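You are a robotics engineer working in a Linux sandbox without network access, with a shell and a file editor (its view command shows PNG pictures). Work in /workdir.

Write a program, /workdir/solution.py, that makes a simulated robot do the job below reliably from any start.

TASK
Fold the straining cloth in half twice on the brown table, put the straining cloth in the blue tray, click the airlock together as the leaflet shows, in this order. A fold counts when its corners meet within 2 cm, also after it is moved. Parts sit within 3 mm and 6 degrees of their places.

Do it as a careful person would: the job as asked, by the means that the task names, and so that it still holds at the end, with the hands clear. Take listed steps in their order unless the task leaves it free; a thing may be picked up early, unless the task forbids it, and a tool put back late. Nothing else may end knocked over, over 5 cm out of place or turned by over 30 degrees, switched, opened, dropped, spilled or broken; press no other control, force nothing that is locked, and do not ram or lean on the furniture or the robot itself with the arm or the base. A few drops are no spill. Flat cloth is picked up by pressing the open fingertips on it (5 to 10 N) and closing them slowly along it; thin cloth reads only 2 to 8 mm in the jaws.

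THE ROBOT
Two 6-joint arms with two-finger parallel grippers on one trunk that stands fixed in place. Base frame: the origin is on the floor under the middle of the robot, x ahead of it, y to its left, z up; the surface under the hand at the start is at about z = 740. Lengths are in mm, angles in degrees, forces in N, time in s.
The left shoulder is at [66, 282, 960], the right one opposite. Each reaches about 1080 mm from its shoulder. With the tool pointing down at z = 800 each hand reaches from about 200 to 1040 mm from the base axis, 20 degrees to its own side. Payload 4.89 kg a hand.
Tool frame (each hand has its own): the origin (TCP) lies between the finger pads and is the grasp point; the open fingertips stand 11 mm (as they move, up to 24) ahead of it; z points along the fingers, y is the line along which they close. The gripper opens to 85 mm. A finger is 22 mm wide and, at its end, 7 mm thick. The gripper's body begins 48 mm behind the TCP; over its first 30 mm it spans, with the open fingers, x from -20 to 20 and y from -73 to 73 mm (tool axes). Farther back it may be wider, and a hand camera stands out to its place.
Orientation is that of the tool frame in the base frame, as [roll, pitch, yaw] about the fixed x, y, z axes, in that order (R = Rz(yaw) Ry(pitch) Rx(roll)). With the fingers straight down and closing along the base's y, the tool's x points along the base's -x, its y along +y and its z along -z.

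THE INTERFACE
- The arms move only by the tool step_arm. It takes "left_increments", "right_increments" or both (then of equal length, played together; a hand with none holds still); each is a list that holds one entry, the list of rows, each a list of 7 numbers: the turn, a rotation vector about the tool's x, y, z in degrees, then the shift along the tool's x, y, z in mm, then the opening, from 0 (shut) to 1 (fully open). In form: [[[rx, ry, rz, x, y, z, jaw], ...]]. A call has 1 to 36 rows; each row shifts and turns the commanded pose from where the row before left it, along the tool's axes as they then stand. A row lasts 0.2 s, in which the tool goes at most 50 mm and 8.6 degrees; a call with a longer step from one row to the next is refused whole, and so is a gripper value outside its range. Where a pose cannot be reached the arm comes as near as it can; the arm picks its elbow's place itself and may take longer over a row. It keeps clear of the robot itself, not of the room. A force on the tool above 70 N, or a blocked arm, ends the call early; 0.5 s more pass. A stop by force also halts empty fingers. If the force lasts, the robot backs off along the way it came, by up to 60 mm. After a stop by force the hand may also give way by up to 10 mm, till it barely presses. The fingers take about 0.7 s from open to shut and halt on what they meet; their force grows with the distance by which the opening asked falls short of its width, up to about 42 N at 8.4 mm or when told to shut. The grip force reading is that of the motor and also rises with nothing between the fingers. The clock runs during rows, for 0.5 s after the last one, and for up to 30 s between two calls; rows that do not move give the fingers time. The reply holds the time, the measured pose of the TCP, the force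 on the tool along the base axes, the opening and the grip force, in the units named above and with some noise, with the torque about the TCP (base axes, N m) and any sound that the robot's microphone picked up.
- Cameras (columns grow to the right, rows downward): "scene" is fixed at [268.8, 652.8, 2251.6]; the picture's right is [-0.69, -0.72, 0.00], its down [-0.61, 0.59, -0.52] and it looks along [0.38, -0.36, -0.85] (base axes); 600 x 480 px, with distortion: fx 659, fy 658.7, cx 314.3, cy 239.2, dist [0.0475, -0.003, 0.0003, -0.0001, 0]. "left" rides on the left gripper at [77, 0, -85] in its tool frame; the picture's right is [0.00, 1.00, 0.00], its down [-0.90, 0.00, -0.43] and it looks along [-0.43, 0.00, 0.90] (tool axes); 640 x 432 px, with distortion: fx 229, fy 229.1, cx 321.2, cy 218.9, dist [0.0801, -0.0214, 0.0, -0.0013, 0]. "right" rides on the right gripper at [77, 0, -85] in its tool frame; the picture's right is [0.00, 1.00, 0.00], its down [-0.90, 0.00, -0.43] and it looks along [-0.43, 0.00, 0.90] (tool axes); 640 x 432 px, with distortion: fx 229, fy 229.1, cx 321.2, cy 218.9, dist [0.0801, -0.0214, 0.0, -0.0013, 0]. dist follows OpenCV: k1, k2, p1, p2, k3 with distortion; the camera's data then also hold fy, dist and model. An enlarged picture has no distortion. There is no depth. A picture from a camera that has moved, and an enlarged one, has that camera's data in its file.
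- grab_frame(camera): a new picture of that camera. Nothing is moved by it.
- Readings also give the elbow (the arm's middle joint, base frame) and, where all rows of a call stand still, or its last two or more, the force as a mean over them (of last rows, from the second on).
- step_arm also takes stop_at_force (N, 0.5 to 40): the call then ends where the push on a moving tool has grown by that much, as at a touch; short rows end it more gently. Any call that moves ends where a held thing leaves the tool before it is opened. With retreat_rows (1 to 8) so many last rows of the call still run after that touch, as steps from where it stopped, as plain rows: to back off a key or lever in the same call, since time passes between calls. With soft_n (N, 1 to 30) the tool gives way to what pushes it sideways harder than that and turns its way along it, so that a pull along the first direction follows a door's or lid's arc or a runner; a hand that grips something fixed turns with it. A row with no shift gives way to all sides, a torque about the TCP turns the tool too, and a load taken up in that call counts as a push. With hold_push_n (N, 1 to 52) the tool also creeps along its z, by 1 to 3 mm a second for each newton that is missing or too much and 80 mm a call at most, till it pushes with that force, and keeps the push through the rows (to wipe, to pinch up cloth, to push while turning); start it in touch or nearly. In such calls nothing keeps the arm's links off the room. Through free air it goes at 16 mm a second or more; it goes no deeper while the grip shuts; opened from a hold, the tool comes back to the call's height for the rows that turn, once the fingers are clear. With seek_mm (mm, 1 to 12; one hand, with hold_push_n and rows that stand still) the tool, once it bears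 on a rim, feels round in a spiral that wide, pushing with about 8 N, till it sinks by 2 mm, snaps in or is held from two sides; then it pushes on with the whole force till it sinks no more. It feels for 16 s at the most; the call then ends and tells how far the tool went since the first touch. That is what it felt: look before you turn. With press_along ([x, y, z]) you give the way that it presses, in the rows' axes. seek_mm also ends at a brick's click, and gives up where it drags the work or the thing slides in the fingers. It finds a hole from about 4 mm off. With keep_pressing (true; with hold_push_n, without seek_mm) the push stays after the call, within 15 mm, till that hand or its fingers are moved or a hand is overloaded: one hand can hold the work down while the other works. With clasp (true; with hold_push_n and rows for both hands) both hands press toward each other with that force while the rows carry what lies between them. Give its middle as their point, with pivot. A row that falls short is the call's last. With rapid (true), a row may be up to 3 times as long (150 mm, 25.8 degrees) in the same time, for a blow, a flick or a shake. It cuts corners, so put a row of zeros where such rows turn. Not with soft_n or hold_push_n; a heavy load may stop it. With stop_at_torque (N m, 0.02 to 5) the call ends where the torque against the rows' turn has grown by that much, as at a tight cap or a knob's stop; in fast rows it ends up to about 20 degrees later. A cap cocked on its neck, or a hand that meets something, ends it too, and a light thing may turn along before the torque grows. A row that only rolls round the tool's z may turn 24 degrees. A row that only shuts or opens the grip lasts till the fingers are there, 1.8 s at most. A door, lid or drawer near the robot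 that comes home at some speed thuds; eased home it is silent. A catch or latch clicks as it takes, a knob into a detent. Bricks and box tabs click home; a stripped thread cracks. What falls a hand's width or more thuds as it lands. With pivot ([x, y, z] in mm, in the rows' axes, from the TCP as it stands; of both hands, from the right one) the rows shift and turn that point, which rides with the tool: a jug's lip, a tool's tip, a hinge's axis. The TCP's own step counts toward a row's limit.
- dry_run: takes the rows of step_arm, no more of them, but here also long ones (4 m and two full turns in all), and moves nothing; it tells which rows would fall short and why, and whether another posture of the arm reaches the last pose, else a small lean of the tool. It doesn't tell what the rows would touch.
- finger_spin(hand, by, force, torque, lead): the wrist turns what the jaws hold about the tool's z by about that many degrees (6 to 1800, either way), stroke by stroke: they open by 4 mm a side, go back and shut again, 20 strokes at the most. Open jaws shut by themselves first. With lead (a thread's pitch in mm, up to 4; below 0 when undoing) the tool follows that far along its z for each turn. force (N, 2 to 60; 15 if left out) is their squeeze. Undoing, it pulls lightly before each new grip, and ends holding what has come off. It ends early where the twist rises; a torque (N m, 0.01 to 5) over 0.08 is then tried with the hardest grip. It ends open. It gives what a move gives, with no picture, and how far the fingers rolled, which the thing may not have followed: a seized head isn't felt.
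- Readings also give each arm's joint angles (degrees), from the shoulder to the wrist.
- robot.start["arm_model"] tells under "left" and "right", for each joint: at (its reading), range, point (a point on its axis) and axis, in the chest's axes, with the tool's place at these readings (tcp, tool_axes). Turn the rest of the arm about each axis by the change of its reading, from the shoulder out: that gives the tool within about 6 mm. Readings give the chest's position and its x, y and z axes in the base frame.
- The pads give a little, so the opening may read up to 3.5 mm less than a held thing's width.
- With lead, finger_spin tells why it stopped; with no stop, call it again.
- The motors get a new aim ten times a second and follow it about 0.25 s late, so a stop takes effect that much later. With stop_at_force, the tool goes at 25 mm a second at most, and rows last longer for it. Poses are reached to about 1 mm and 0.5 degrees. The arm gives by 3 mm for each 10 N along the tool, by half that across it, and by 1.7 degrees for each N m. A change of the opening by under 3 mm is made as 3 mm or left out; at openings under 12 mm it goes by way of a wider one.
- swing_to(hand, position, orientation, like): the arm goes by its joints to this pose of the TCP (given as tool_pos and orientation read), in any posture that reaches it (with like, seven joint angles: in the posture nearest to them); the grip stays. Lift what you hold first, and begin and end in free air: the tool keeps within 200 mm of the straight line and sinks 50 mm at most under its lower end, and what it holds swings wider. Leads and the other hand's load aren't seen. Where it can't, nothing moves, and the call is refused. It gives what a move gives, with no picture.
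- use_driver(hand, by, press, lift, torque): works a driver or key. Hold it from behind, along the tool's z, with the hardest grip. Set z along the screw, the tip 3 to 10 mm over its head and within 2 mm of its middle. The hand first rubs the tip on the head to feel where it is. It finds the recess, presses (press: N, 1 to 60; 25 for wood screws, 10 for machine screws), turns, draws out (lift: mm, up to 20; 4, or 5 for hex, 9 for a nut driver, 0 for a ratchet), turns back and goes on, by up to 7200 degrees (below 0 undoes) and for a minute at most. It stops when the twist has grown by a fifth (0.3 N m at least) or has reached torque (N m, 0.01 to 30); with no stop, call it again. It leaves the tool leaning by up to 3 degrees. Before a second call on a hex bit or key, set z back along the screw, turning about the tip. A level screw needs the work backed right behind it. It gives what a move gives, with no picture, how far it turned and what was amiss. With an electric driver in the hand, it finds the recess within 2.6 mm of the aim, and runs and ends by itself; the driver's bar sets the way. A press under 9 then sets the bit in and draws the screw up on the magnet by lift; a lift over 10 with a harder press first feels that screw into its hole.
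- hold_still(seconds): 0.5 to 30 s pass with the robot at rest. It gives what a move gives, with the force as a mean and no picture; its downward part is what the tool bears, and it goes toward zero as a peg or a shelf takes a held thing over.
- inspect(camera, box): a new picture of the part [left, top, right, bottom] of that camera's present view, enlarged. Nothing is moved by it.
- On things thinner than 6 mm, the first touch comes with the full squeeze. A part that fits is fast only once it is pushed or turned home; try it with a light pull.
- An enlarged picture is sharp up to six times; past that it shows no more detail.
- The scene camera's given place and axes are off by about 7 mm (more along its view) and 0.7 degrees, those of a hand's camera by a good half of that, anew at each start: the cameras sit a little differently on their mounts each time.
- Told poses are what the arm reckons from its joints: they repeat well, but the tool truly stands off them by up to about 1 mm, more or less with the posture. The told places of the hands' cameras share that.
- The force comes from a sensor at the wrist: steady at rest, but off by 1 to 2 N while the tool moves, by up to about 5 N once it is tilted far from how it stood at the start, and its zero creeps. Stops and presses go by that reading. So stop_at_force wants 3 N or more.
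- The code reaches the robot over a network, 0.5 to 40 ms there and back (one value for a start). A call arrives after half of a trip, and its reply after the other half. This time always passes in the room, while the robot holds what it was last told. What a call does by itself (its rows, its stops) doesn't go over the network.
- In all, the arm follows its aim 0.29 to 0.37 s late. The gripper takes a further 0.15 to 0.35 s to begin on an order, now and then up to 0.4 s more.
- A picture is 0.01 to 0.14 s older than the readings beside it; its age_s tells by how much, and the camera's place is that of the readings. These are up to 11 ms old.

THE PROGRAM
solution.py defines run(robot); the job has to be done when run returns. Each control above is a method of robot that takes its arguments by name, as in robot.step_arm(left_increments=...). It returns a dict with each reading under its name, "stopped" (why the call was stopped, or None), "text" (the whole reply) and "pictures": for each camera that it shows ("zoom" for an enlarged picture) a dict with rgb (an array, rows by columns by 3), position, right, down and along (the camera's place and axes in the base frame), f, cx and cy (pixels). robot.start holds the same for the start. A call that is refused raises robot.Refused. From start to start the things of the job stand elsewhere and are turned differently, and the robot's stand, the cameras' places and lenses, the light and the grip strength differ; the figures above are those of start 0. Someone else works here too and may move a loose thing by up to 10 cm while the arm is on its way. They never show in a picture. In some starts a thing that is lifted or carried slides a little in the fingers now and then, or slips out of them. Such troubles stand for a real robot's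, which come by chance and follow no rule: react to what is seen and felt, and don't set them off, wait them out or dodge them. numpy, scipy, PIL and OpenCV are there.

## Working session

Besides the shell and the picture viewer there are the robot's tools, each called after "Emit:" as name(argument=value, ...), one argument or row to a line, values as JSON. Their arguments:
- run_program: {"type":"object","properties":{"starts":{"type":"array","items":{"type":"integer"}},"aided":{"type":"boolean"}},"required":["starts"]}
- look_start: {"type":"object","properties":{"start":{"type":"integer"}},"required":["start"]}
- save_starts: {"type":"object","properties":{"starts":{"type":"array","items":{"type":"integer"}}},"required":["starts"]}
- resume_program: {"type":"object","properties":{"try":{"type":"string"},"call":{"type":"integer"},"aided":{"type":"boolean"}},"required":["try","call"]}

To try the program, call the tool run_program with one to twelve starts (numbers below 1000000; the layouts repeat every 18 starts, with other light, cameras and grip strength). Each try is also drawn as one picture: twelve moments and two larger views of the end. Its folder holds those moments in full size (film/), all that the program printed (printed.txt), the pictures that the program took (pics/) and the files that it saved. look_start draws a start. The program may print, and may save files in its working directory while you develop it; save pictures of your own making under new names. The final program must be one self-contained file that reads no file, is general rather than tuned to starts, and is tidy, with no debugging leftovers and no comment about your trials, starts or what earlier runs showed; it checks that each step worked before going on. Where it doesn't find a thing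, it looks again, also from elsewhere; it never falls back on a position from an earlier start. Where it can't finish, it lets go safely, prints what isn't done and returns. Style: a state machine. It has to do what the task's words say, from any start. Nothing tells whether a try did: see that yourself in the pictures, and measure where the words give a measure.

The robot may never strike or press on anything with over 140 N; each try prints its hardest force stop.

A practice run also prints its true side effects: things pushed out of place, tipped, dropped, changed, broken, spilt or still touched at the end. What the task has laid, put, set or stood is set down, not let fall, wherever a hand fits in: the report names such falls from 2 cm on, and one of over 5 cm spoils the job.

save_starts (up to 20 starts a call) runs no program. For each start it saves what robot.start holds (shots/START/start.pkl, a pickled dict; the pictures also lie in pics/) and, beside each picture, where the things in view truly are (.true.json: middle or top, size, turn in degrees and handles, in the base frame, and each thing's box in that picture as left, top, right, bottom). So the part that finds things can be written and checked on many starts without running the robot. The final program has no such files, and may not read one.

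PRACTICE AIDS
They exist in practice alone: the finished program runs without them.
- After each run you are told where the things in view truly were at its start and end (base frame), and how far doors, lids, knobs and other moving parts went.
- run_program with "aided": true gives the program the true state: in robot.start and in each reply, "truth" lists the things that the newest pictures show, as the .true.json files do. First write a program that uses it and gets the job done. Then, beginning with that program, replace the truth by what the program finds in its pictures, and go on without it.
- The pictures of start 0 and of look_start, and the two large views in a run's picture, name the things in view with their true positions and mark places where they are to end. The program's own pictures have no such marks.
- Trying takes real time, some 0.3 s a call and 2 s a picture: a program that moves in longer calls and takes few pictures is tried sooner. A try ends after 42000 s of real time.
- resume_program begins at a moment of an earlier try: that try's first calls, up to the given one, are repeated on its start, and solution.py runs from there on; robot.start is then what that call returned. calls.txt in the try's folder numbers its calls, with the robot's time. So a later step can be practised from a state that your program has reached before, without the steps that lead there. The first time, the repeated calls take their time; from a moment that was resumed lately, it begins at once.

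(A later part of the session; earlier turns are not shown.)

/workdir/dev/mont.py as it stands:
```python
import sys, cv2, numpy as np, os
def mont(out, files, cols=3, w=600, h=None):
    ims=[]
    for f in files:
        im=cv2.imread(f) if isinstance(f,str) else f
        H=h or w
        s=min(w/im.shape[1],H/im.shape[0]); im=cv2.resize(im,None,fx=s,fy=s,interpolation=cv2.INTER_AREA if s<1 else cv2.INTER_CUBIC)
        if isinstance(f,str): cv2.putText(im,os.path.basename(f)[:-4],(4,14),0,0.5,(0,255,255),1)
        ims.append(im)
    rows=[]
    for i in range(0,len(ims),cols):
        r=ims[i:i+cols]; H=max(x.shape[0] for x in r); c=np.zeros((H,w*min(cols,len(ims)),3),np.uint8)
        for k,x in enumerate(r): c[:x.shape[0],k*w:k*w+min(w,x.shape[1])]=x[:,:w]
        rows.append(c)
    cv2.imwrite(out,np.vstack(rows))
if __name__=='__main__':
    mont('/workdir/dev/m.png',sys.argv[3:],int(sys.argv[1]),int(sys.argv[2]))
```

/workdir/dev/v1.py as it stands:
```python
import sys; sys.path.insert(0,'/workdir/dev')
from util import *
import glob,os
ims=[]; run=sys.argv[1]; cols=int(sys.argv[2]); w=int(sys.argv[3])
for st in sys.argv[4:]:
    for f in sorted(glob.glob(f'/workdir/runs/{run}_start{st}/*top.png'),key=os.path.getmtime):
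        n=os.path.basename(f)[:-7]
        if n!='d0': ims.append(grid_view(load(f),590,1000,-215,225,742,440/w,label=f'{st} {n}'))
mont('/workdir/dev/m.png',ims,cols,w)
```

Emit:
run_program(
  starts=[2,20,38,56,74,92,110,128,146,164,182,200],
  aided=true,
)

```text
start 2: the program ran to its end; ended at 188 s after 81 calls; force stops 0; side effects: none; picture: runs/009_start2/film.png
truly, at the start (base frame, mm): straining cloth middle [805.0, -14.0, 760.0], its own corners [[813.0, 72.0, 741.0], [895.0, 36.0, 754.0], [722.0, -89.0, 741.0], [772.0, 51.0, 749.0]], 26% lying open; brown table top [918.0, -25.0, 740.0], turned -90.0 degrees; tray top [769.0, -320.0, 744.0], turned -83.0 degrees; starter jar middle [935.0, 277.0, 804.0], turned -71.0 degrees; airlock bell middle [957.0, -250.0, 756.0], turned 38.0 degrees; airlock chamber middle [742.0, 295.0, 781.0], turned -11.0 degrees; airlock cap middle [984.0, -310.0, 748.0], turned -1.0 degrees; drying block middle [742.0, 295.0, 752.0], turned -101.0 degrees; blue tray middle [769.0, -320.0, 751.0], turned -83.0 degrees
truly, at the end (base frame, mm): straining cloth middle [707.0, -33.0, 746.0], its own corners [[620.0, 13.0, 753.0], [615.0, 19.0, 765.0], [711.0, -5.0, 742.0], [677.0, 24.0, 746.0]], 24% lying open; brown table top [918.0, -25.0, 740.0], turned -90.0 degrees; tray top [769.0, -320.0, 744.0], turned -83.0 degrees; starter jar middle [950.0, 278.0, 804.0], turned -64.0 degrees; airlock bell middle [957.0, -250.0, 756.0], turned 38.0 degrees; airlock chamber middle [742.0, 295.0, 781.0], turned -11.0 degrees; airlock cap middle [984.0, -310.0, 748.0], turned -1.0 degrees; drying block middle [742.0, 295.0, 752.0], turned -101.0 degrees; blue tray middle [769.0, -320.0,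 751.0], turned -83.0 degrees
f1 [22, 23] f2 102

start 20: the program crashed; ended at 46 s after 17 calls; force stops 0; side effects: none; picture: runs/009_start20/film.png
truly, at the start (base frame, mm): straining cloth middle [805.0, -14.0, 760.0], its own corners [[813.0, 72.0, 741.0], [895.0, 36.0, 754.0], [722.0, -89.0, 741.0], [772.0, 51.0, 749.0]], 26% lying open; brown table top [918.0, -25.0, 740.0], turned -90.0 degrees; tray top [769.0, -320.0, 744.0], turned -83.0 degrees; starter jar middle [935.0, 277.0, 804.0], turned -71.0 degrees; airlock bell middle [957.0, -250.0, 756.0], turned 38.0 degrees; airlock chamber middle [742.0, 295.0, 781.0], turned -11.0 degrees; airlock cap middle [984.0, -310.0, 748.0], turned -1.0 degrees; drying block middle [742.0, 295.0, 752.0], turned -101.0 degrees; blue tray middle [769.0, -320.0, 751.0], turned -83.0 degrees
truly, at the end (base frame, mm): straining cloth middle [879.0, 52.0, 749.0], its own corners [[856.0, 202.0, 741.0], [684.0, 80.0, 741.0], [900.0, -173.0, 741.0], [903.0, 133.0, 749.0]], 56% lying open; brown table top [918.0, -25.0, 740.0], turned -90.0 degrees; tray top [769.0, -320.0, 744.0], turned -83.0 degrees; starter jar middle [935.0, 277.0, 804.0], turned -71.0 degrees; airlock bell middle [957.0, -250.0, 756.0], turned 38.0 degrees; airlock chamber middle [742.0, 295.0, 781.0], turned -11.0 degrees; airlock cap middle [984.0, -310.0, 748.0], turned -1.0 degrees; drying block middle [742.0, 295.0, 752.0], turned -101.0 degrees; blue tray middle [769.0, -320.0, 751.0], turned -83.0 degrees
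solution.py:312: RuntimeWarning: invalid value encountered in sqrt
  z = floor + 1 - (24 - tipz(w)) + 11 * np.sqrt(1 - R[2, 2] ** 2); yaw = g.yaw[h]
Traceback (most recent call last):
  File "solution.py", line 383, in run
    if nip(g, {h: (p + n * (flap + W / 2) + SIDE[h] * inset * e, posed(h, [*p, 800], g.yaw[h]), W) for h, p in (('left', a), ('right', b))}, f'f1n{it}'):
       ~~~^^^^^^^^^^^^^^^^^^^^^^^^^^^^^^^^^^^^^^^^^^^^^^^^^^^^^^^^^^^^^^^^^^^^^^^^^^^^^^^^^^^^^^^^^^^^^^^^^^^^^^^^^^^^^^^^^^^^^^^^^^^^^^^^^^^^^^^^^^^^^^
  File "solution.py", line 314, in nip
    tips(g, **ways)
    ~~~~^^^^^^^^^^^
  File "solution.py", line 161, in tips
    rep = g.path(step=step, **ways, **kw)
  File "solution.py", line 38, in path
    c.append(max(1, int(np.ceil(np.linalg.norm(p1 - p) / step)), int(np.ceil(np.degrees(Rot.from_matrix(R.T @ R1).magnitude()) / turn))))
                    ~~~^^^^^^^^^^^^^^^^^^^^^^^^^^^^^^^^^^^^^^^^
ValueError: cannot convert float NaN to integer

start 38: the program crashed; ended at 79 s after 32 calls; force stops 0; side effects: none; picture: runs/009_start38/film.png
truly, at the start (base frame, mm): straining cloth middle [805.0, -14.0, 760.0], its own corners [[813.0, 72.0, 741.0], [895.0, 36.0, 754.0], [722.0, -89.0, 741.0], [772.0, 51.0, 749.0]], 26% lying open; brown table top [918.0, -25.0, 740.0], turned -90.0 degrees; tray top [769.0, -320.0, 744.0], turned -83.0 degrees; starter jar middle [935.0, 277.0, 804.0], turned -71.0 degrees; airlock bell middle [957.0, -250.0, 756.0], turned 38.0 degrees; airlock chamber middle [742.0, 295.0, 781.0], turned -11.0 degrees; airlock cap middle [984.0, -310.0, 748.0], turned -1.0 degrees; drying block middle [742.0, 295.0, 752.0], turned -101.0 degrees; blue tray middle [769.0, -320.0, 751.0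], turned -83.0 degrees
truly, at the end (base frame, mm): straining cloth middle [799.0, 12.0, 741.0], its own corners [[642.0, 185.0, 741.0], [904.0, 172.0, 744.0], [904.0, -150.0, 765.0], [640.0, -150.0, 741.0]], 88% lying open; brown table top [918.0, -25.0, 740.0], turned -90.0 degrees; tray top [769.0, -320.0, 744.0], turned -83.0 degrees; starter jar middle [955.0, 287.0, 804.0], turned -58.0 degrees; airlock bell middle [957.0, -250.0, 756.0], turned 38.0 degrees; airlock chamber middle [742.0, 295.0, 781.0], turned -11.0 degrees; airlock cap middle [984.0, -310.0, 748.0], turned -1.0 degrees; drying block middle [742.0, 295.0, 752.0], turned -101.0 degrees; blue tray middle [769.0, -320.0, 751.0], turned -83.0 degrees
solution.py:312: RuntimeWarning: invalid value encountered in sqrt
  z = floor + 1 - (24 - tipz(w)) + 11 * np.sqrt(1 - R[2, 2] ** 2); yaw = g.yaw[h]
Traceback (most recent call last):
  File "solution.py", line 383, in run
    if nip(g, {h: (p + n * (flap + W / 2) + SIDE[h] * inset * e, posed(h, [*p, 800], g.yaw[h]), W) for h, p in (('left', a), ('right', b))}, f'f1n{it}'):
       ~~~^^^^^^^^^^^^^^^^^^^^^^^^^^^^^^^^^^^^^^^^^^^^^^^^^^^^^^^^^^^^^^^^^^^^^^^^^^^^^^^^^^^^^^^^^^^^^^^^^^^^^^^^^^^^^^^^^^^^^^^^^^^^^^^^^^^^^^^^^^^^^^
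  File "solution.py", line 314, in nip
    tips(g, **ways)
    ~~~~^^^^^^^^^^^
  File "solution.py", line 161, in tips
    rep = g.path(step=step, **ways, **kw)
  File "solution.py", line 38, in path
    c.append(max(1, int(np.ceil(np.linalg.norm(p1 - p) / step)), int(np.ceil(np.degrees(Rot.from_matrix(R.T @ R1).magnitude()) / turn))))
                    ~~~^^^^^^^^^^^^^^^^^^^^^^^^^^^^^^^^^^^^^^^^
ValueError: cannot convert float NaN to integer

start 56: the program crashed; ended at 77 s after 28 calls; force stops 0; side effects: none; picture: runs/009_start56/film.png
truly, at the start (base frame, mm): straining cloth middle [805.0, -14.0, 760.0], its own corners [[813.0, 72.0, 741.0], [895.0, 36.0, 754.0], [722.0, -89.0, 741.0], [772.0, 51.0, 749.0]], 26% lying open; brown table top [918.0, -25.0, 740.0], turned -90.0 degrees; tray top [769.0, -320.0, 744.0], turned -83.0 degrees; starter jar middle [935.0, 277.0, 804.0], turned -71.0 degrees; airlock bell middle [957.0, -250.0, 756.0], turned 38.0 degrees; airlock chamber middle [742.0, 295.0, 781.0], turned -11.0 degrees; airlock cap middle [984.0, -310.0, 748.0], turned -1.0 degrees; drying block middle [742.0, 295.0, 752.0], turned -101.0 degrees; blue tray middle [769.0, -320.0, 751.0], turned -83.0 degrees
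truly, at the end (base frame, mm): straining cloth middle [876.0, 47.0, 746.0], its own corners [[875.0, 214.0, 750.0], [690.0, 83.0, 741.0], [869.0, -184.0, 741.0], [889.0, 124.0, 748.0]], 57% lying open; brown table top [918.0, -25.0, 740.0], turned -90.0 degrees; tray top [769.0, -320.0, 744.0], turned -83.0 degrees; starter jar middle [935.0, 277.0, 804.0], turned -71.0 degrees; airlock bell middle [957.0, -250.0, 756.0], turned 38.0 degrees; airlock chamber middle [742.0, 295.0, 781.0], turned -11.0 degrees; airlock cap middle [984.0, -310.0, 748.0], turned -1.0 degrees; drying block middle [742.0, 295.0, 752.0], turned -101.0 degrees; blue tray middle [769.0, -320.0, 751.0], turned -83.0 degrees
solution.py:312: RuntimeWarning: invalid value encountered in sqrt
  z = floor + 1 - (24 - tipz(w)) + 11 * np.sqrt(1 - R[2, 2] ** 2); yaw = g.yaw[h]
Traceback (most recent call last):
  File "solution.py", line 383, in run
    if nip(g, {h: (p + n * (flap + W / 2) + SIDE[h] * inset * e, posed(h, [*p, 800], g.yaw[h]), W) for h, p in (('left', a), ('right', b))}, f'f1n{it}'):
       ~~~^^^^^^^^^^^^^^^^^^^^^^^^^^^^^^^^^^^^^^^^^^^^^^^^^^^^^^^^^^^^^^^^^^^^^^^^^^^^^^^^^^^^^^^^^^^^^^^^^^^^^^^^^^^^^^^^^^^^^^^^^^^^^^^^^^^^^^^^^^^^^^
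  File "solution.py", line 314, in nip
    tips(g, **ways)
    ~~~~^^^^^^^^^^^
  File "solution.py", line 161, in tips
    rep = g.path(step=step, **ways, **kw)
  File "solution.py", line 38, in path
    c.append(max(1, int(np.ceil(np.linalg.norm(p1 - p) / step)), int(np.ceil(np.degrees(Rot.from_matrix(R.T @ R1).magnitude()) / turn))))
                    ~~~^^^^^^^^^^^^^^^^^^^^^^^^^^^^^^^^^^^^^^^^
ValueError: cannot convert float NaN to integer

start 74: the program crashed; ended at 86 s after 32 calls; force stops 0; side effects: none; picture: runs/009_start74/film.png
truly, at the start (base frame, mm): straining cloth middle [805.0, -14.0, 760.0], its own corners [[813.0, 72.0, 741.0], [895.0, 36.0, 754.0], [722.0, -89.0, 741.0], [772.0, 51.0, 749.0]], 26% lying open; brown table top [918.0, -25.0, 740.0], turned -90.0 degrees; tray top [769.0, -320.0, 744.0], turned -83.0 degrees; starter jar middle [935.0, 277.0, 804.0], turned -71.0 degrees; airlock bell middle [957.0, -250.0, 756.0], turned 38.0 degrees; airlock chamber middle [742.0, 295.0, 781.0], turned -11.0 degrees; airlock cap middle [984.0, -310.0, 748.0], turned -1.0 degrees; drying block middle [742.0, 295.0, 752.0], turned -101.0 degrees
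truly, at the end (base frame, mm): straining cloth middle [807.0, 6.0, 743.0], its own corners [[634.0, 162.0, 741.0], [901.0, 173.0, 745.0], [958.0, -138.0, 777.0], [672.0, -153.0, 741.0]], 80% lying open; brown table top [918.0, -25.0, 740.0], turned -90.0 degrees; tray top [769.0, -320.0, 744.0], turned -83.0 degrees; starter jar middle [944.0, 283.0, 804.0], turned -65.0 degrees; airlock bell middle [957.0, -250.0, 756.0], turned 38.0 degrees; airlock chamber middle [742.0, 295.0, 781.0], turned -11.0 degrees; airlock cap middle [984.0, -310.0, 748.0], turned -1.0 degrees; drying block middle [742.0, 295.0, 752.0], turned -101.0 degrees; blue tray middle [769.0, -320.0, 751.0], turned -83.0 degrees
solution.py:312: RuntimeWarning: invalid value encountered in sqrt
  z = floor + 1 - (24 - tipz(w)) + 11 * np.sqrt(1 - R[2, 2] ** 2); yaw = g.yaw[h]
Traceback (most recent call last):
  File "solution.py", line 394, in run
    if nip(g, {h: (p, posed(h, [*p, 800], g.yaw[h]), w) for h, p in spec.items()}, f'd{it}'):
       ~~~^^^^^^^^^^^^^^^^^^^^^^^^^^^^^^^^^^^^^^^^^^^^^^^^^^^^^^^^^^^^^^^^^^^^^^^^^^^^^^^^^^
  File "solution.py", line 314, in nip
    tips(g, **ways)
    ~~~~^^^^^^^^^^^
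  File "solution.py", line 161, in tips
    rep = g.path(step=step, **ways, **kw)
  File "solution.py", line 38, in path
    c.append(max(1, int(np.ceil(np.linalg.norm(p1 - p) / step)), int(np.ceil(np.degrees(Rot.from_matrix(R.T @ R1).magnitude()) / turn))))
                    ~~~^^^^^^^^^^^^^^^^^^^^^^^^^^^^^^^^^^^^^^^^
ValueError: cannot convert float NaN to integer

start 92: the program ran to its end; ended at 119 s after 50 calls; force stops 0; side effects: none; picture: runs/009_start92/film.png
truly, at the start (base frame, mm): straining cloth middle [805.0, -14.0, 760.0], its own corners [[813.0, 72.0, 741.0], [895.0, 36.0, 754.0], [722.0, -89.0, 741.0], [772.0, 51.0, 749.0]], 26% lying open; brown table top [918.0, -25.0, 740.0], turned -90.0 degrees; tray top [769.0, -320.0, 744.0], turned -83.0 degrees; starter jar middle [935.0, 277.0, 804.0], turned -71.0 degrees; airlock bell middle [957.0, -250.0, 756.0], turned 38.0 degrees; airlock chamber middle [742.0, 295.0, 781.0], turned -11.0 degrees; airlock cap middle [984.0, -310.0, 748.0], turned -1.0 degrees; drying block middle [742.0, 295.0, 752.0], turned -101.0 degrees
truly, at the end (base frame, mm): straining cloth middle [729.0, 70.0, 745.0], its own corners [[605.0, 195.0, 742.0], [638.0, 231.0, 741.0], [742.0, -77.0, 741.0], [686.0, -52.0, 741.0]], 45% lying open; brown table top [918.0, -25.0, 740.0], turned -90.0 degrees; tray top [769.0, -320.0, 744.0], turned -83.0 degrees; starter jar middle [940.0, 279.0, 804.0], turned -69.0 degrees; airlock bell middle [957.0, -250.0, 756.0], turned 38.0 degrees; airlock chamber middle [742.0, 295.0, 781.0], turned -11.0 degrees; airlock cap middle [984.0, -310.0, 748.0], turned -1.0 degrees; drying block middle [742.0, 295.0, 752.0], turned -101.0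 degrees; blue tray middle [769.0, -320.0, 751.0], turned -83.0 degrees
f1 [49, 61]

start 110: the program crashed; ended at 87 s after 32 calls; force stops 0; side effects: none; picture: runs/009_start110/film.png
truly, at the start (base frame, mm): straining cloth middle [805.0, -14.0, 760.0], its own corners [[813.0, 72.0, 741.0], [895.0, 36.0, 754.0], [722.0, -89.0, 741.0], [772.0, 51.0, 749.0]], 26% lying open; brown table top [918.0, -25.0, 740.0], turned -90.0 degrees; tray top [769.0, -320.0, 744.0], turned -83.0 degrees; starter jar middle [935.0, 277.0, 804.0], turned -71.0 degrees; airlock bell middle [957.0, -250.0, 756.0], turned 38.0 degrees; airlock chamber middle [742.0, 295.0, 781.0], turned -11.0 degrees; airlock cap middle [984.0, -310.0, 748.0], turned -1.0 degrees; blue tray middle [769.0, -320.0, 751.0], turned -83.0 degrees; drying block middle [742.0, 295.0, 752.0], turned -101.0 degrees
truly, at the end (base frame, mm): straining cloth middle [795.0, 17.0, 741.0], its own corners [[636.0, 189.0, 741.0], [902.0, 177.0, 742.0], [903.0, -151.0, 750.0], [634.0, -145.0, 741.0]], 89% lying open; brown table top [918.0, -25.0, 740.0], turned -90.0 degrees; tray top [769.0, -320.0, 744.0], turned -83.0 degrees; starter jar middle [954.0, 288.0, 804.0], turned -61.0 degrees; airlock bell middle [957.0, -250.0, 756.0], turned 38.0 degrees; airlock chamber middle [742.0, 295.0, 781.0], turned -11.0 degrees; airlock cap middle [984.0, -310.0, 748.0], turned -1.0 degrees; drying block middle [742.0, 295.0, 752.0], turned -101.0 degrees; blue tray middle [769.0, -320.0, 751.0], turned -83.0 degrees
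solution.py:312: RuntimeWarning: invalid value encountered in sqrt
  z = floor + 1 - (24 - tipz(w)) + 11 * np.sqrt(1 - R[2, 2] ** 2); yaw = g.yaw[h]
Traceback (most recent call last):
  File "solution.py", line 383, in run
    if nip(g, {h: (p + n * (flap + W / 2) + SIDE[h] * inset * e, posed(h, [*p, 800], g.yaw[h]), W) for h, p in (('left', a), ('right', b))}, f'f1n{it}'):
       ~~~^^^^^^^^^^^^^^^^^^^^^^^^^^^^^^^^^^^^^^^^^^^^^^^^^^^^^^^^^^^^^^^^^^^^^^^^^^^^^^^^^^^^^^^^^^^^^^^^^^^^^^^^^^^^^^^^^^^^^^^^^^^^^^^^^^^^^^^^^^^^^^
  File "solution.py", line 314, in nip
    tips(g, **ways)
    ~~~~^^^^^^^^^^^
  File "solution.py", line 161, in tips
    rep = g.path(step=step, **ways, **kw)
  File "solution.py", line 38, in path
    c.append(max(1, int(np.ceil(np.linalg.norm(p1 - p) / step)), int(np.ceil(np.degrees(Rot.from_matrix(R.T @ R1).magnitude()) / turn))))
                    ~~~^^^^^^^^^^^^^^^^^^^^^^^^^^^^^^^^^^^^^^^^
ValueError: cannot convert float NaN to integer

start 128: the program ran to its end; ended at 171 s after 62 calls; force stops 0; side effects: none; picture: runs/009_start128/film.png
truly, at the start (base frame, mm): straining cloth middle [805.0, -14.0, 760.0], its own corners [[813.0, 72.0, 741.0], [895.0, 36.0, 754.0], [722.0, -89.0, 741.0], [772.0, 51.0, 749.0]], 26% lying open; brown table top [918.0, -25.0, 740.0], turned -90.0 degrees; tray top [769.0, -320.0, 744.0], turned -83.0 degrees; starter jar middle [935.0, 277.0, 804.0], turned -71.0 degrees; airlock bell middle [957.0, -250.0, 756.0], turned 38.0 degrees; airlock chamber middle [742.0, 295.0, 781.0], turned -11.0 degrees; airlock cap middle [984.0, -310.0, 748.0], turned -1.0 degrees; blue tray middle [769.0, -320.0, 751.0], turned -83.0 degrees; drying block middle [742.0, 295.0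, 752.0], turned -101.0 degrees
truly, at the end (base frame, mm): straining cloth middle [799.0, 10.0, 741.0], its own corners [[638.0, 172.0, 741.0], [901.0, 170.0, 742.0], [925.0, -130.0, 757.0], [644.0, -126.0, 741.0]], 84% lying open; brown table top [918.0, -25.0, 740.0], turned -90.0 degrees; tray top [769.0, -320.0, 744.0], turned -83.0 degrees; starter jar middle [965.0, 289.0, 804.0], turned -51.0 degrees; airlock bell middle [957.0, -250.0, 756.0], turned 38.0 degrees; airlock chamber middle [742.0, 295.0, 781.0], turned -11.0 degrees; airlock cap middle [984.0, -310.0, 748.0], turned -1.0 degrees; drying block middle [742.0, 295.0, 752.0], turned -101.0 degrees; blue tray middle [769.0, -320.0, 751.0], turned -83.0 degrees

start 146: the program crashed; ended at 44 s after 17 calls; force stops 0; side effects: none; picture: runs/009_start146/film.png
truly, at the start (base frame, mm): straining cloth middle [805.0, -14.0, 760.0], its own corners [[813.0, 72.0, 741.0], [895.0, 36.0, 754.0], [722.0, -89.0, 741.0], [772.0, 51.0, 749.0]], 26% lying open; tray top [769.0, -320.0, 744.0], turned -83.0 degrees; starter jar middle [935.0, 277.0, 804.0], turned -71.0 degrees; airlock bell middle [957.0, -250.0, 756.0], turned 38.0 degrees; airlock chamber middle [742.0, 295.0, 781.0], turned -11.0 degrees; airlock cap middle [984.0, -310.0, 748.0], turned -1.0 degrees; blue tray middle [769.0, -320.0, 751.0], turned -83.0 degrees; drying block middle [742.0, 295.0, 752.0], turned -101.0 degrees
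truly, at the end (base frame, mm): straining cloth middle [887.0, 63.0, 750.0], its own corners [[891.0, 248.0, 751.0], [731.0, 125.0, 741.0], [885.0, -164.0, 741.0], [913.0, 131.0, 759.0]], 46% lying open; brown table top [918.0, -25.0, 740.0], turned -90.0 degrees; tray top [769.0, -320.0, 744.0], turned -83.0 degrees; starter jar middle [935.0, 277.0, 804.0], turned -71.0 degrees; airlock bell middle [957.0, -250.0, 756.0], turned 38.0 degrees; airlock chamber middle [742.0, 295.0, 781.0], turned -11.0 degrees; airlock cap middle [984.0, -310.0, 748.0], turned -1.0 degrees; drying block middle [742.0, 295.0, 752.0], turned -101.0 degrees; blue tray middle [769.0, -320.0, 751.0], turned -83.0 degrees
solution.py:312: RuntimeWarning: invalid value encountered in sqrt
  z = floor + 1 - (24 - tipz(w)) + 11 * np.sqrt(1 - R[2, 2] ** 2); yaw = g.yaw[h]
Traceback (most recent call last):
  File "solution.py", line 394, in run
    if nip(g, {h: (p, posed(h, [*p, 800], g.yaw[h]), w) for h, p in spec.items()}, f'd{it}'):
       ~~~^^^^^^^^^^^^^^^^^^^^^^^^^^^^^^^^^^^^^^^^^^^^^^^^^^^^^^^^^^^^^^^^^^^^^^^^^^^^^^^^^^
  File "solution.py", line 314, in nip
    tips(g, **ways)
    ~~~~^^^^^^^^^^^
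  File "solution.py", line 161, in tips
    rep = g.path(step=step, **ways, **kw)
  File "solution.py", line 38, in path
    c.append(max(1, int(np.ceil(np.linalg.norm(p1 - p) / step)), int(np.ceil(np.degrees(Rot.from_matrix(R.T @ R1).magnitude()) / turn))))
                    ~~~^^^^^^^^^^^^^^^^^^^^^^^^^^^^^^^^^^^^^^^^
ValueError: cannot convert float NaN to integer

start 164: the program ran to its end; ended at 162 s after 62 calls; force stops 0; side effects: none; picture: runs/009_start164/film.png
truly, at the start (base frame, mm): straining cloth middle [805.0, -14.0, 760.0], its own corners [[813.0, 72.0, 741.0], [895.0, 36.0, 754.0], [722.0, -89.0, 741.0], [772.0, 51.0, 749.0]], 26% lying open; brown table top [918.0, -25.0, 740.0], turned -90.0 degrees; tray top [769.0, -320.0, 744.0], turned -83.0 degrees; starter jar middle [935.0, 277.0, 804.0], turned -71.0 degrees; airlock bell middle [957.0, -250.0, 756.0], turned 38.0 degrees; airlock chamber middle [742.0, 295.0, 781.0], turned -11.0 degrees; airlock cap middle [984.0, -310.0, 748.0], turned -1.0 degrees; drying block middle [742.0, 295.0, 752.0], turned -101.0 degrees
truly, at the end (base frame, mm): straining cloth middle [808.0, 11.0, 741.0], its own corners [[649.0, 173.0, 741.0], [882.0, 169.0, 742.0], [887.0, -96.0, 746.0], [658.0, -90.0, 741.0]], 75% lying open; brown table top [918.0, -25.0, 740.0], turned -90.0 degrees; tray top [769.0, -320.0, 744.0], turned -83.0 degrees; starter jar middle [948.0, 285.0, 804.0], turned -62.0 degrees; airlock bell middle [957.0, -250.0, 756.0], turned 38.0 degrees; airlock chamber middle [742.0, 295.0, 781.0], turned -11.0 degrees; airlock cap middle [984.0, -310.0, 748.0], turned -1.0 degrees; drying block middle [742.0, 295.0, 752.0], turned -101.0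 degrees; blue tray middle [769.0, -320.0, 751.0], turned -83.0 degrees

start 182: the program ran to its end; ended at 156 s after 62 calls; force stops 0; side effects: none; picture: runs/009_start182/film.png
truly, at the start (base frame, mm): straining cloth middle [805.0, -14.0, 760.0], its own corners [[813.0, 72.0, 741.0], [895.0, 36.0, 754.0], [722.0, -89.0, 741.0], [772.0, 51.0, 749.0]], 26% lying open; brown table top [918.0, -25.0, 740.0], turned -90.0 degrees; tray top [769.0, -320.0, 744.0], turned -83.0 degrees; starter jar middle [935.0, 277.0, 804.0], turned -71.0 degrees; airlock bell middle [957.0, -250.0, 756.0], turned 38.0 degrees; airlock chamber middle [742.0, 295.0, 781.0], turned -11.0 degrees; airlock cap middle [984.0, -310.0, 748.0], turned -1.0 degrees; drying block middle [742.0, 295.0, 752.0], turned -101.0 degrees; blue tray middle [769.0, -320.0, 751.0], turned -83.0 degrees
truly, at the end (base frame, mm): straining cloth middle [811.0, 38.0, 742.0], its own corners [[646.0, -118.0, 741.0], [661.0, 150.0, 742.0], [905.0, 141.0, 742.0], [905.0, -121.0, 748.0]], 76% lying open; brown table top [918.0, -25.0, 740.0], turned -90.0 degrees; tray top [769.0, -320.0, 744.0], turned -83.0 degrees; starter jar middle [946.0, 282.0, 804.0], turned -62.0 degrees; airlock bell middle [957.0, -250.0, 756.0], turned 38.0 degrees; airlock chamber middle [742.0, 295.0, 781.0], turned -11.0 degrees; airlock cap middle [984.0, -310.0, 748.0], turned -1.0 degrees; drying block middle [742.0, 295.0, 752.0], turned -101.0 degrees; blue tray middle [769.0, -320.0, 751.0], turned -83.0 degrees

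start 200: the program ran to its end; ended at 164 s after 66 calls; force stops 0; side effects: none; picture: runs/009_start200/film.png
truly, at the start (base frame, mm): straining cloth middle [805.0, -14.0, 760.0], its own corners [[813.0, 72.0, 741.0], [895.0, 36.0, 754.0], [722.0, -89.0, 741.0], [772.0, 51.0, 749.0]], 26% lying open; brown table top [918.0, -25.0, 740.0], turned -90.0 degrees; tray top [769.0, -320.0, 744.0], turned -83.0 degrees; starter jar middle [935.0, 277.0, 804.0], turned -71.0 degrees; airlock bell middle [957.0, -250.0, 756.0], turned 38.0 degrees; airlock chamber middle [742.0, 295.0, 781.0], turned -11.0 degrees; airlock cap middle [984.0, -310.0, 748.0], turned -1.0 degrees; drying block middle [742.0, 295.0, 752.0], turned -101.0 degrees
truly, at the end (base frame, mm): straining cloth middle [850.0, 41.0, 745.0], its own corners [[910.0, 178.0, 744.0], [951.0, 188.0, 741.0], [963.0, -134.0, 741.0], [675.0, 2.0, 741.0]], 58% lying open; brown table top [918.0, -25.0, 740.0], turned -90.0 degrees; tray top [769.0, -320.0, 744.0], turned -83.0 degrees; starter jar middle [953.0, 290.0, 804.0], turned -64.0 degrees; airlock bell middle [957.0, -250.0, 756.0], turned 38.0 degrees; airlock chamber middle [742.0, 295.0, 781.0], turned -11.0 degrees; airlock cap middle [984.0, -310.0, 748.0], turned -1.0 degrees; drying block middle [742.0, 295.0, 752.0], turned -101.0 degrees; blue tray middle [769.0, -320.0, 751.0], turned -83.0 degrees
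f1 [17, 37]
```

```bash
cd /workdir; grep -v -E "sides|stopped" runs/009_start2/log.txt | sed 's/\.0//g' | cut -c1-190 | tail -32; python3 dev/v1.py 009 7 230 2 92 128 164 200 
```

```text
PINCH d2 left open=48 w=2 g=12
PINCH d2 right open=48 w=2 g=10.4
   corners [[842, 171, 743], [700, 92, 748], [905, -173, 751], [759, 49, 752]]
d2 hangs span=301 turn=-39 t=76.4 rt=859 l: [544, 170, 1089] F=[0.4, -2, 0.6] w=2 g=11.9 r: [545, -141, 1090] F=[-1, 2.6, -0.5] w=2 g=10.1
d2hang [[563, 169, 810], [544, 177, 1072], [535, -159, 1077], [540, -146, 807]]
d2top [[644, 188, 741], [914, 174, 742], [905, -153, 748], [637, -147, 741]] open 0.9 top 748 area 1
f1n3 pinched t=115 rt=1214 l: [682, 170, 741] F=[-1.2, 0.2, 6.6] w=2.3 g=7.7 r: [677, -130, 741] F=[-0.4, 1.3, 7.7] w=2.3 g=6.4
PINCH f1n3 left open=48 w=2.3 g=7.6
PINCH f1n3 right open=48 w=2.3 g=6.8
   corners [[674, 189, 756], [871, 184, 744], [879, -143, 750], [654, -133, 741]]
f1_3 hangs span=301 turn=1 t=118.7 rt=1261 l: [544, 166, 1067] F=[-0.4, 0, 0.3] w=2.3 g=7.7 r: [545, -135, 1067] F=[-0.6, -0.6, -0.7] w=2 g=6.1
f1_3hang [[533, 185, 1059], [561, 176, 800], [540, -144, 799], [530, -136, 1036]]
   lower corners [[637, 184, 741], [641, -147, 741]] upper [[736, -137, 793], [746, 185, 811]]
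f1_3 opened t=133.1 rt=1438 l: [670, 170, 737] F=[1.4, 0.1, 4] w=60.8 g=1.9 r: [673, -132, 736] F=[1.2, -0.5, 5.9] w=61.2 g=1.5
f1_3top [[657, 188, 741], [635, 183, 741], [625, -144, 741], [624, -122, 741]] open 0.47 top 774 area 0.53
f1 GAPS [22, 23, 305, 312, 327, 334] top 774
strip width 149.11342055861073
dry 0 left hand would fall short: row 1, 2 (row 1: the arm would meet the other arm; short by 35 mm and 0 degrees; another posture of the arm reaches the last pos
dry 8 left hand would fall short: row 1, 2 (row 1: the arm would meet the other arm; short by 31 mm and 2 degrees; another posture of the arm reaches the last pos
dry 16 left hand would fall short: row 1 (row 1: the arm would meet the other arm; short by 11 mm and 1 degrees; another posture of the arm reaches the last pose)

dry 24 every row is in reach
f2n pinched t=162 rt=1646 l: [646, -97, 745] F=[0.7, 0.7, 7.5] w=2.7 g=9.4 r: [750, -102, 742] F=[-2.5, 2, 8.3] w=2.3 g=41
PINCH f2n left open=48 w=2.7 g=8.8
PINCH f2n right open=48 w=2.3 g=40.8
   corners [[647, 162, 742], [626, 158, 741], [629, -117, 742], [630, -108, 760]]
f2 hangs span=104 turn=-86 t=167.4 rt=1710 l: [546, 67, 1068] F=[0, 0.2, 0.2] w=2.3 g=7.5 r: [545, -38, 1067] F=[-0.1, 0.6, -0.5] w=2.3 g=40.5
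f2hang [[516, 34, 787], [481, -4, 793], [501, 52, 1010], [539, 79, 1050]]
   lower corners [[640, 28, 764], [642, 26, 767]] upper [[768, 13, 742], [751, 77, 800]]
f2 opened t=182.2 rt=1881 l: [674, 10, 738] F=[0.4, 4.7, 4.9] w=60.1 g=0.1 r: [674, -95, 737] F=[2.1, -3.9, 4.3] w=60.8 g=1.7
f2top [[620, 13, 753], [615, 19, 765], [711, -5, 742], [677, 24, 746]] open 0.24 top 773 area 0.26
f2 GAPS [14, 45, 58, 65, 93, 102] top 773
```

View /workdir/dev/m.png

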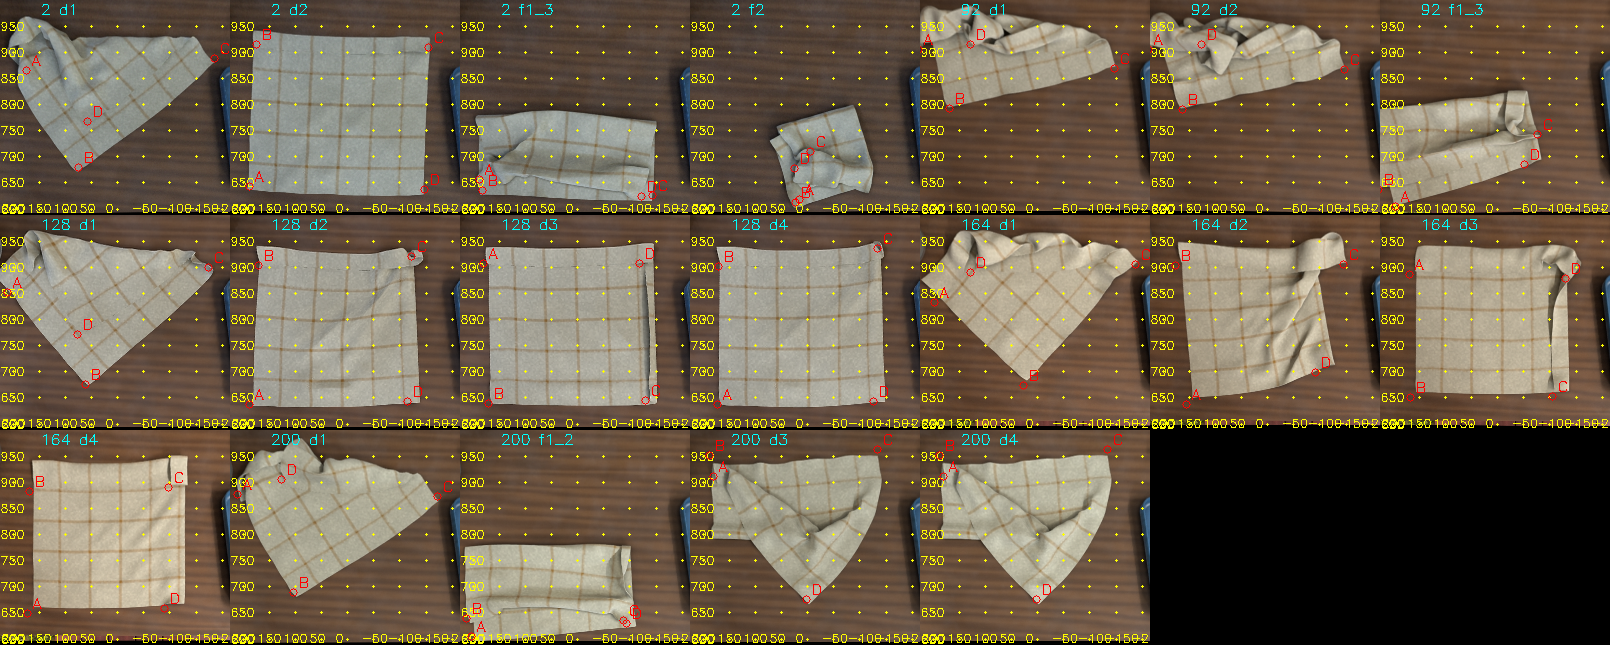

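```bash
cd /workdir; which gcc cc g++ clang tcc rustc go node 2>&1; python3 -c "import numba" 2>&1 | tail -1; R=runs/009_start2; python3 dev/mont.py 4 400 $R/f1n3l.png $R/f1_3bl.png $R/f1_3pl.png $R/f1_3ol.png $R/f1n3r.png $R/f1_3br.png $R/f1_3pr.png $R/f1_3or.png $R/f1_3top.png $R/f2nl.png $R/f2nr.png $R/f2hang.png
```

```text
which: no gcc in (/usr/local/sbin:/usr/local/bin:/usr/sbin:/usr/bin:/sbin:/bin)
which: no cc in (/usr/local/sbin:/usr/local/bin:/usr/sbin:/usr/bin:/sbin:/bin)
which: no g++ in (/usr/local/sbin:/usr/local/bin:/usr/sbin:/usr/bin:/sbin:/bin)
which: no clang in (/usr/local/sbin:/usr/local/bin:/usr/sbin:/usr/bin:/sbin:/bin)
which: no tcc in (/usr/local/sbin:/usr/local/bin:/usr/sbin:/usr/bin:/sbin:/bin)
which: no rustc in (/usr/local/sbin:/usr/local/bin:/usr/sbin:/usr/bin:/sbin:/bin)
which: no go in (/usr/local/sbin:/usr/local/bin:/usr/sbin:/usr/bin:/sbin:/bin)
which: no node in (/usr/local/sbin:/usr/local/bin:/usr/sbin:/usr/bin:/sbin:/bin)
ModuleNotFoundError: No module named 'numba'
```

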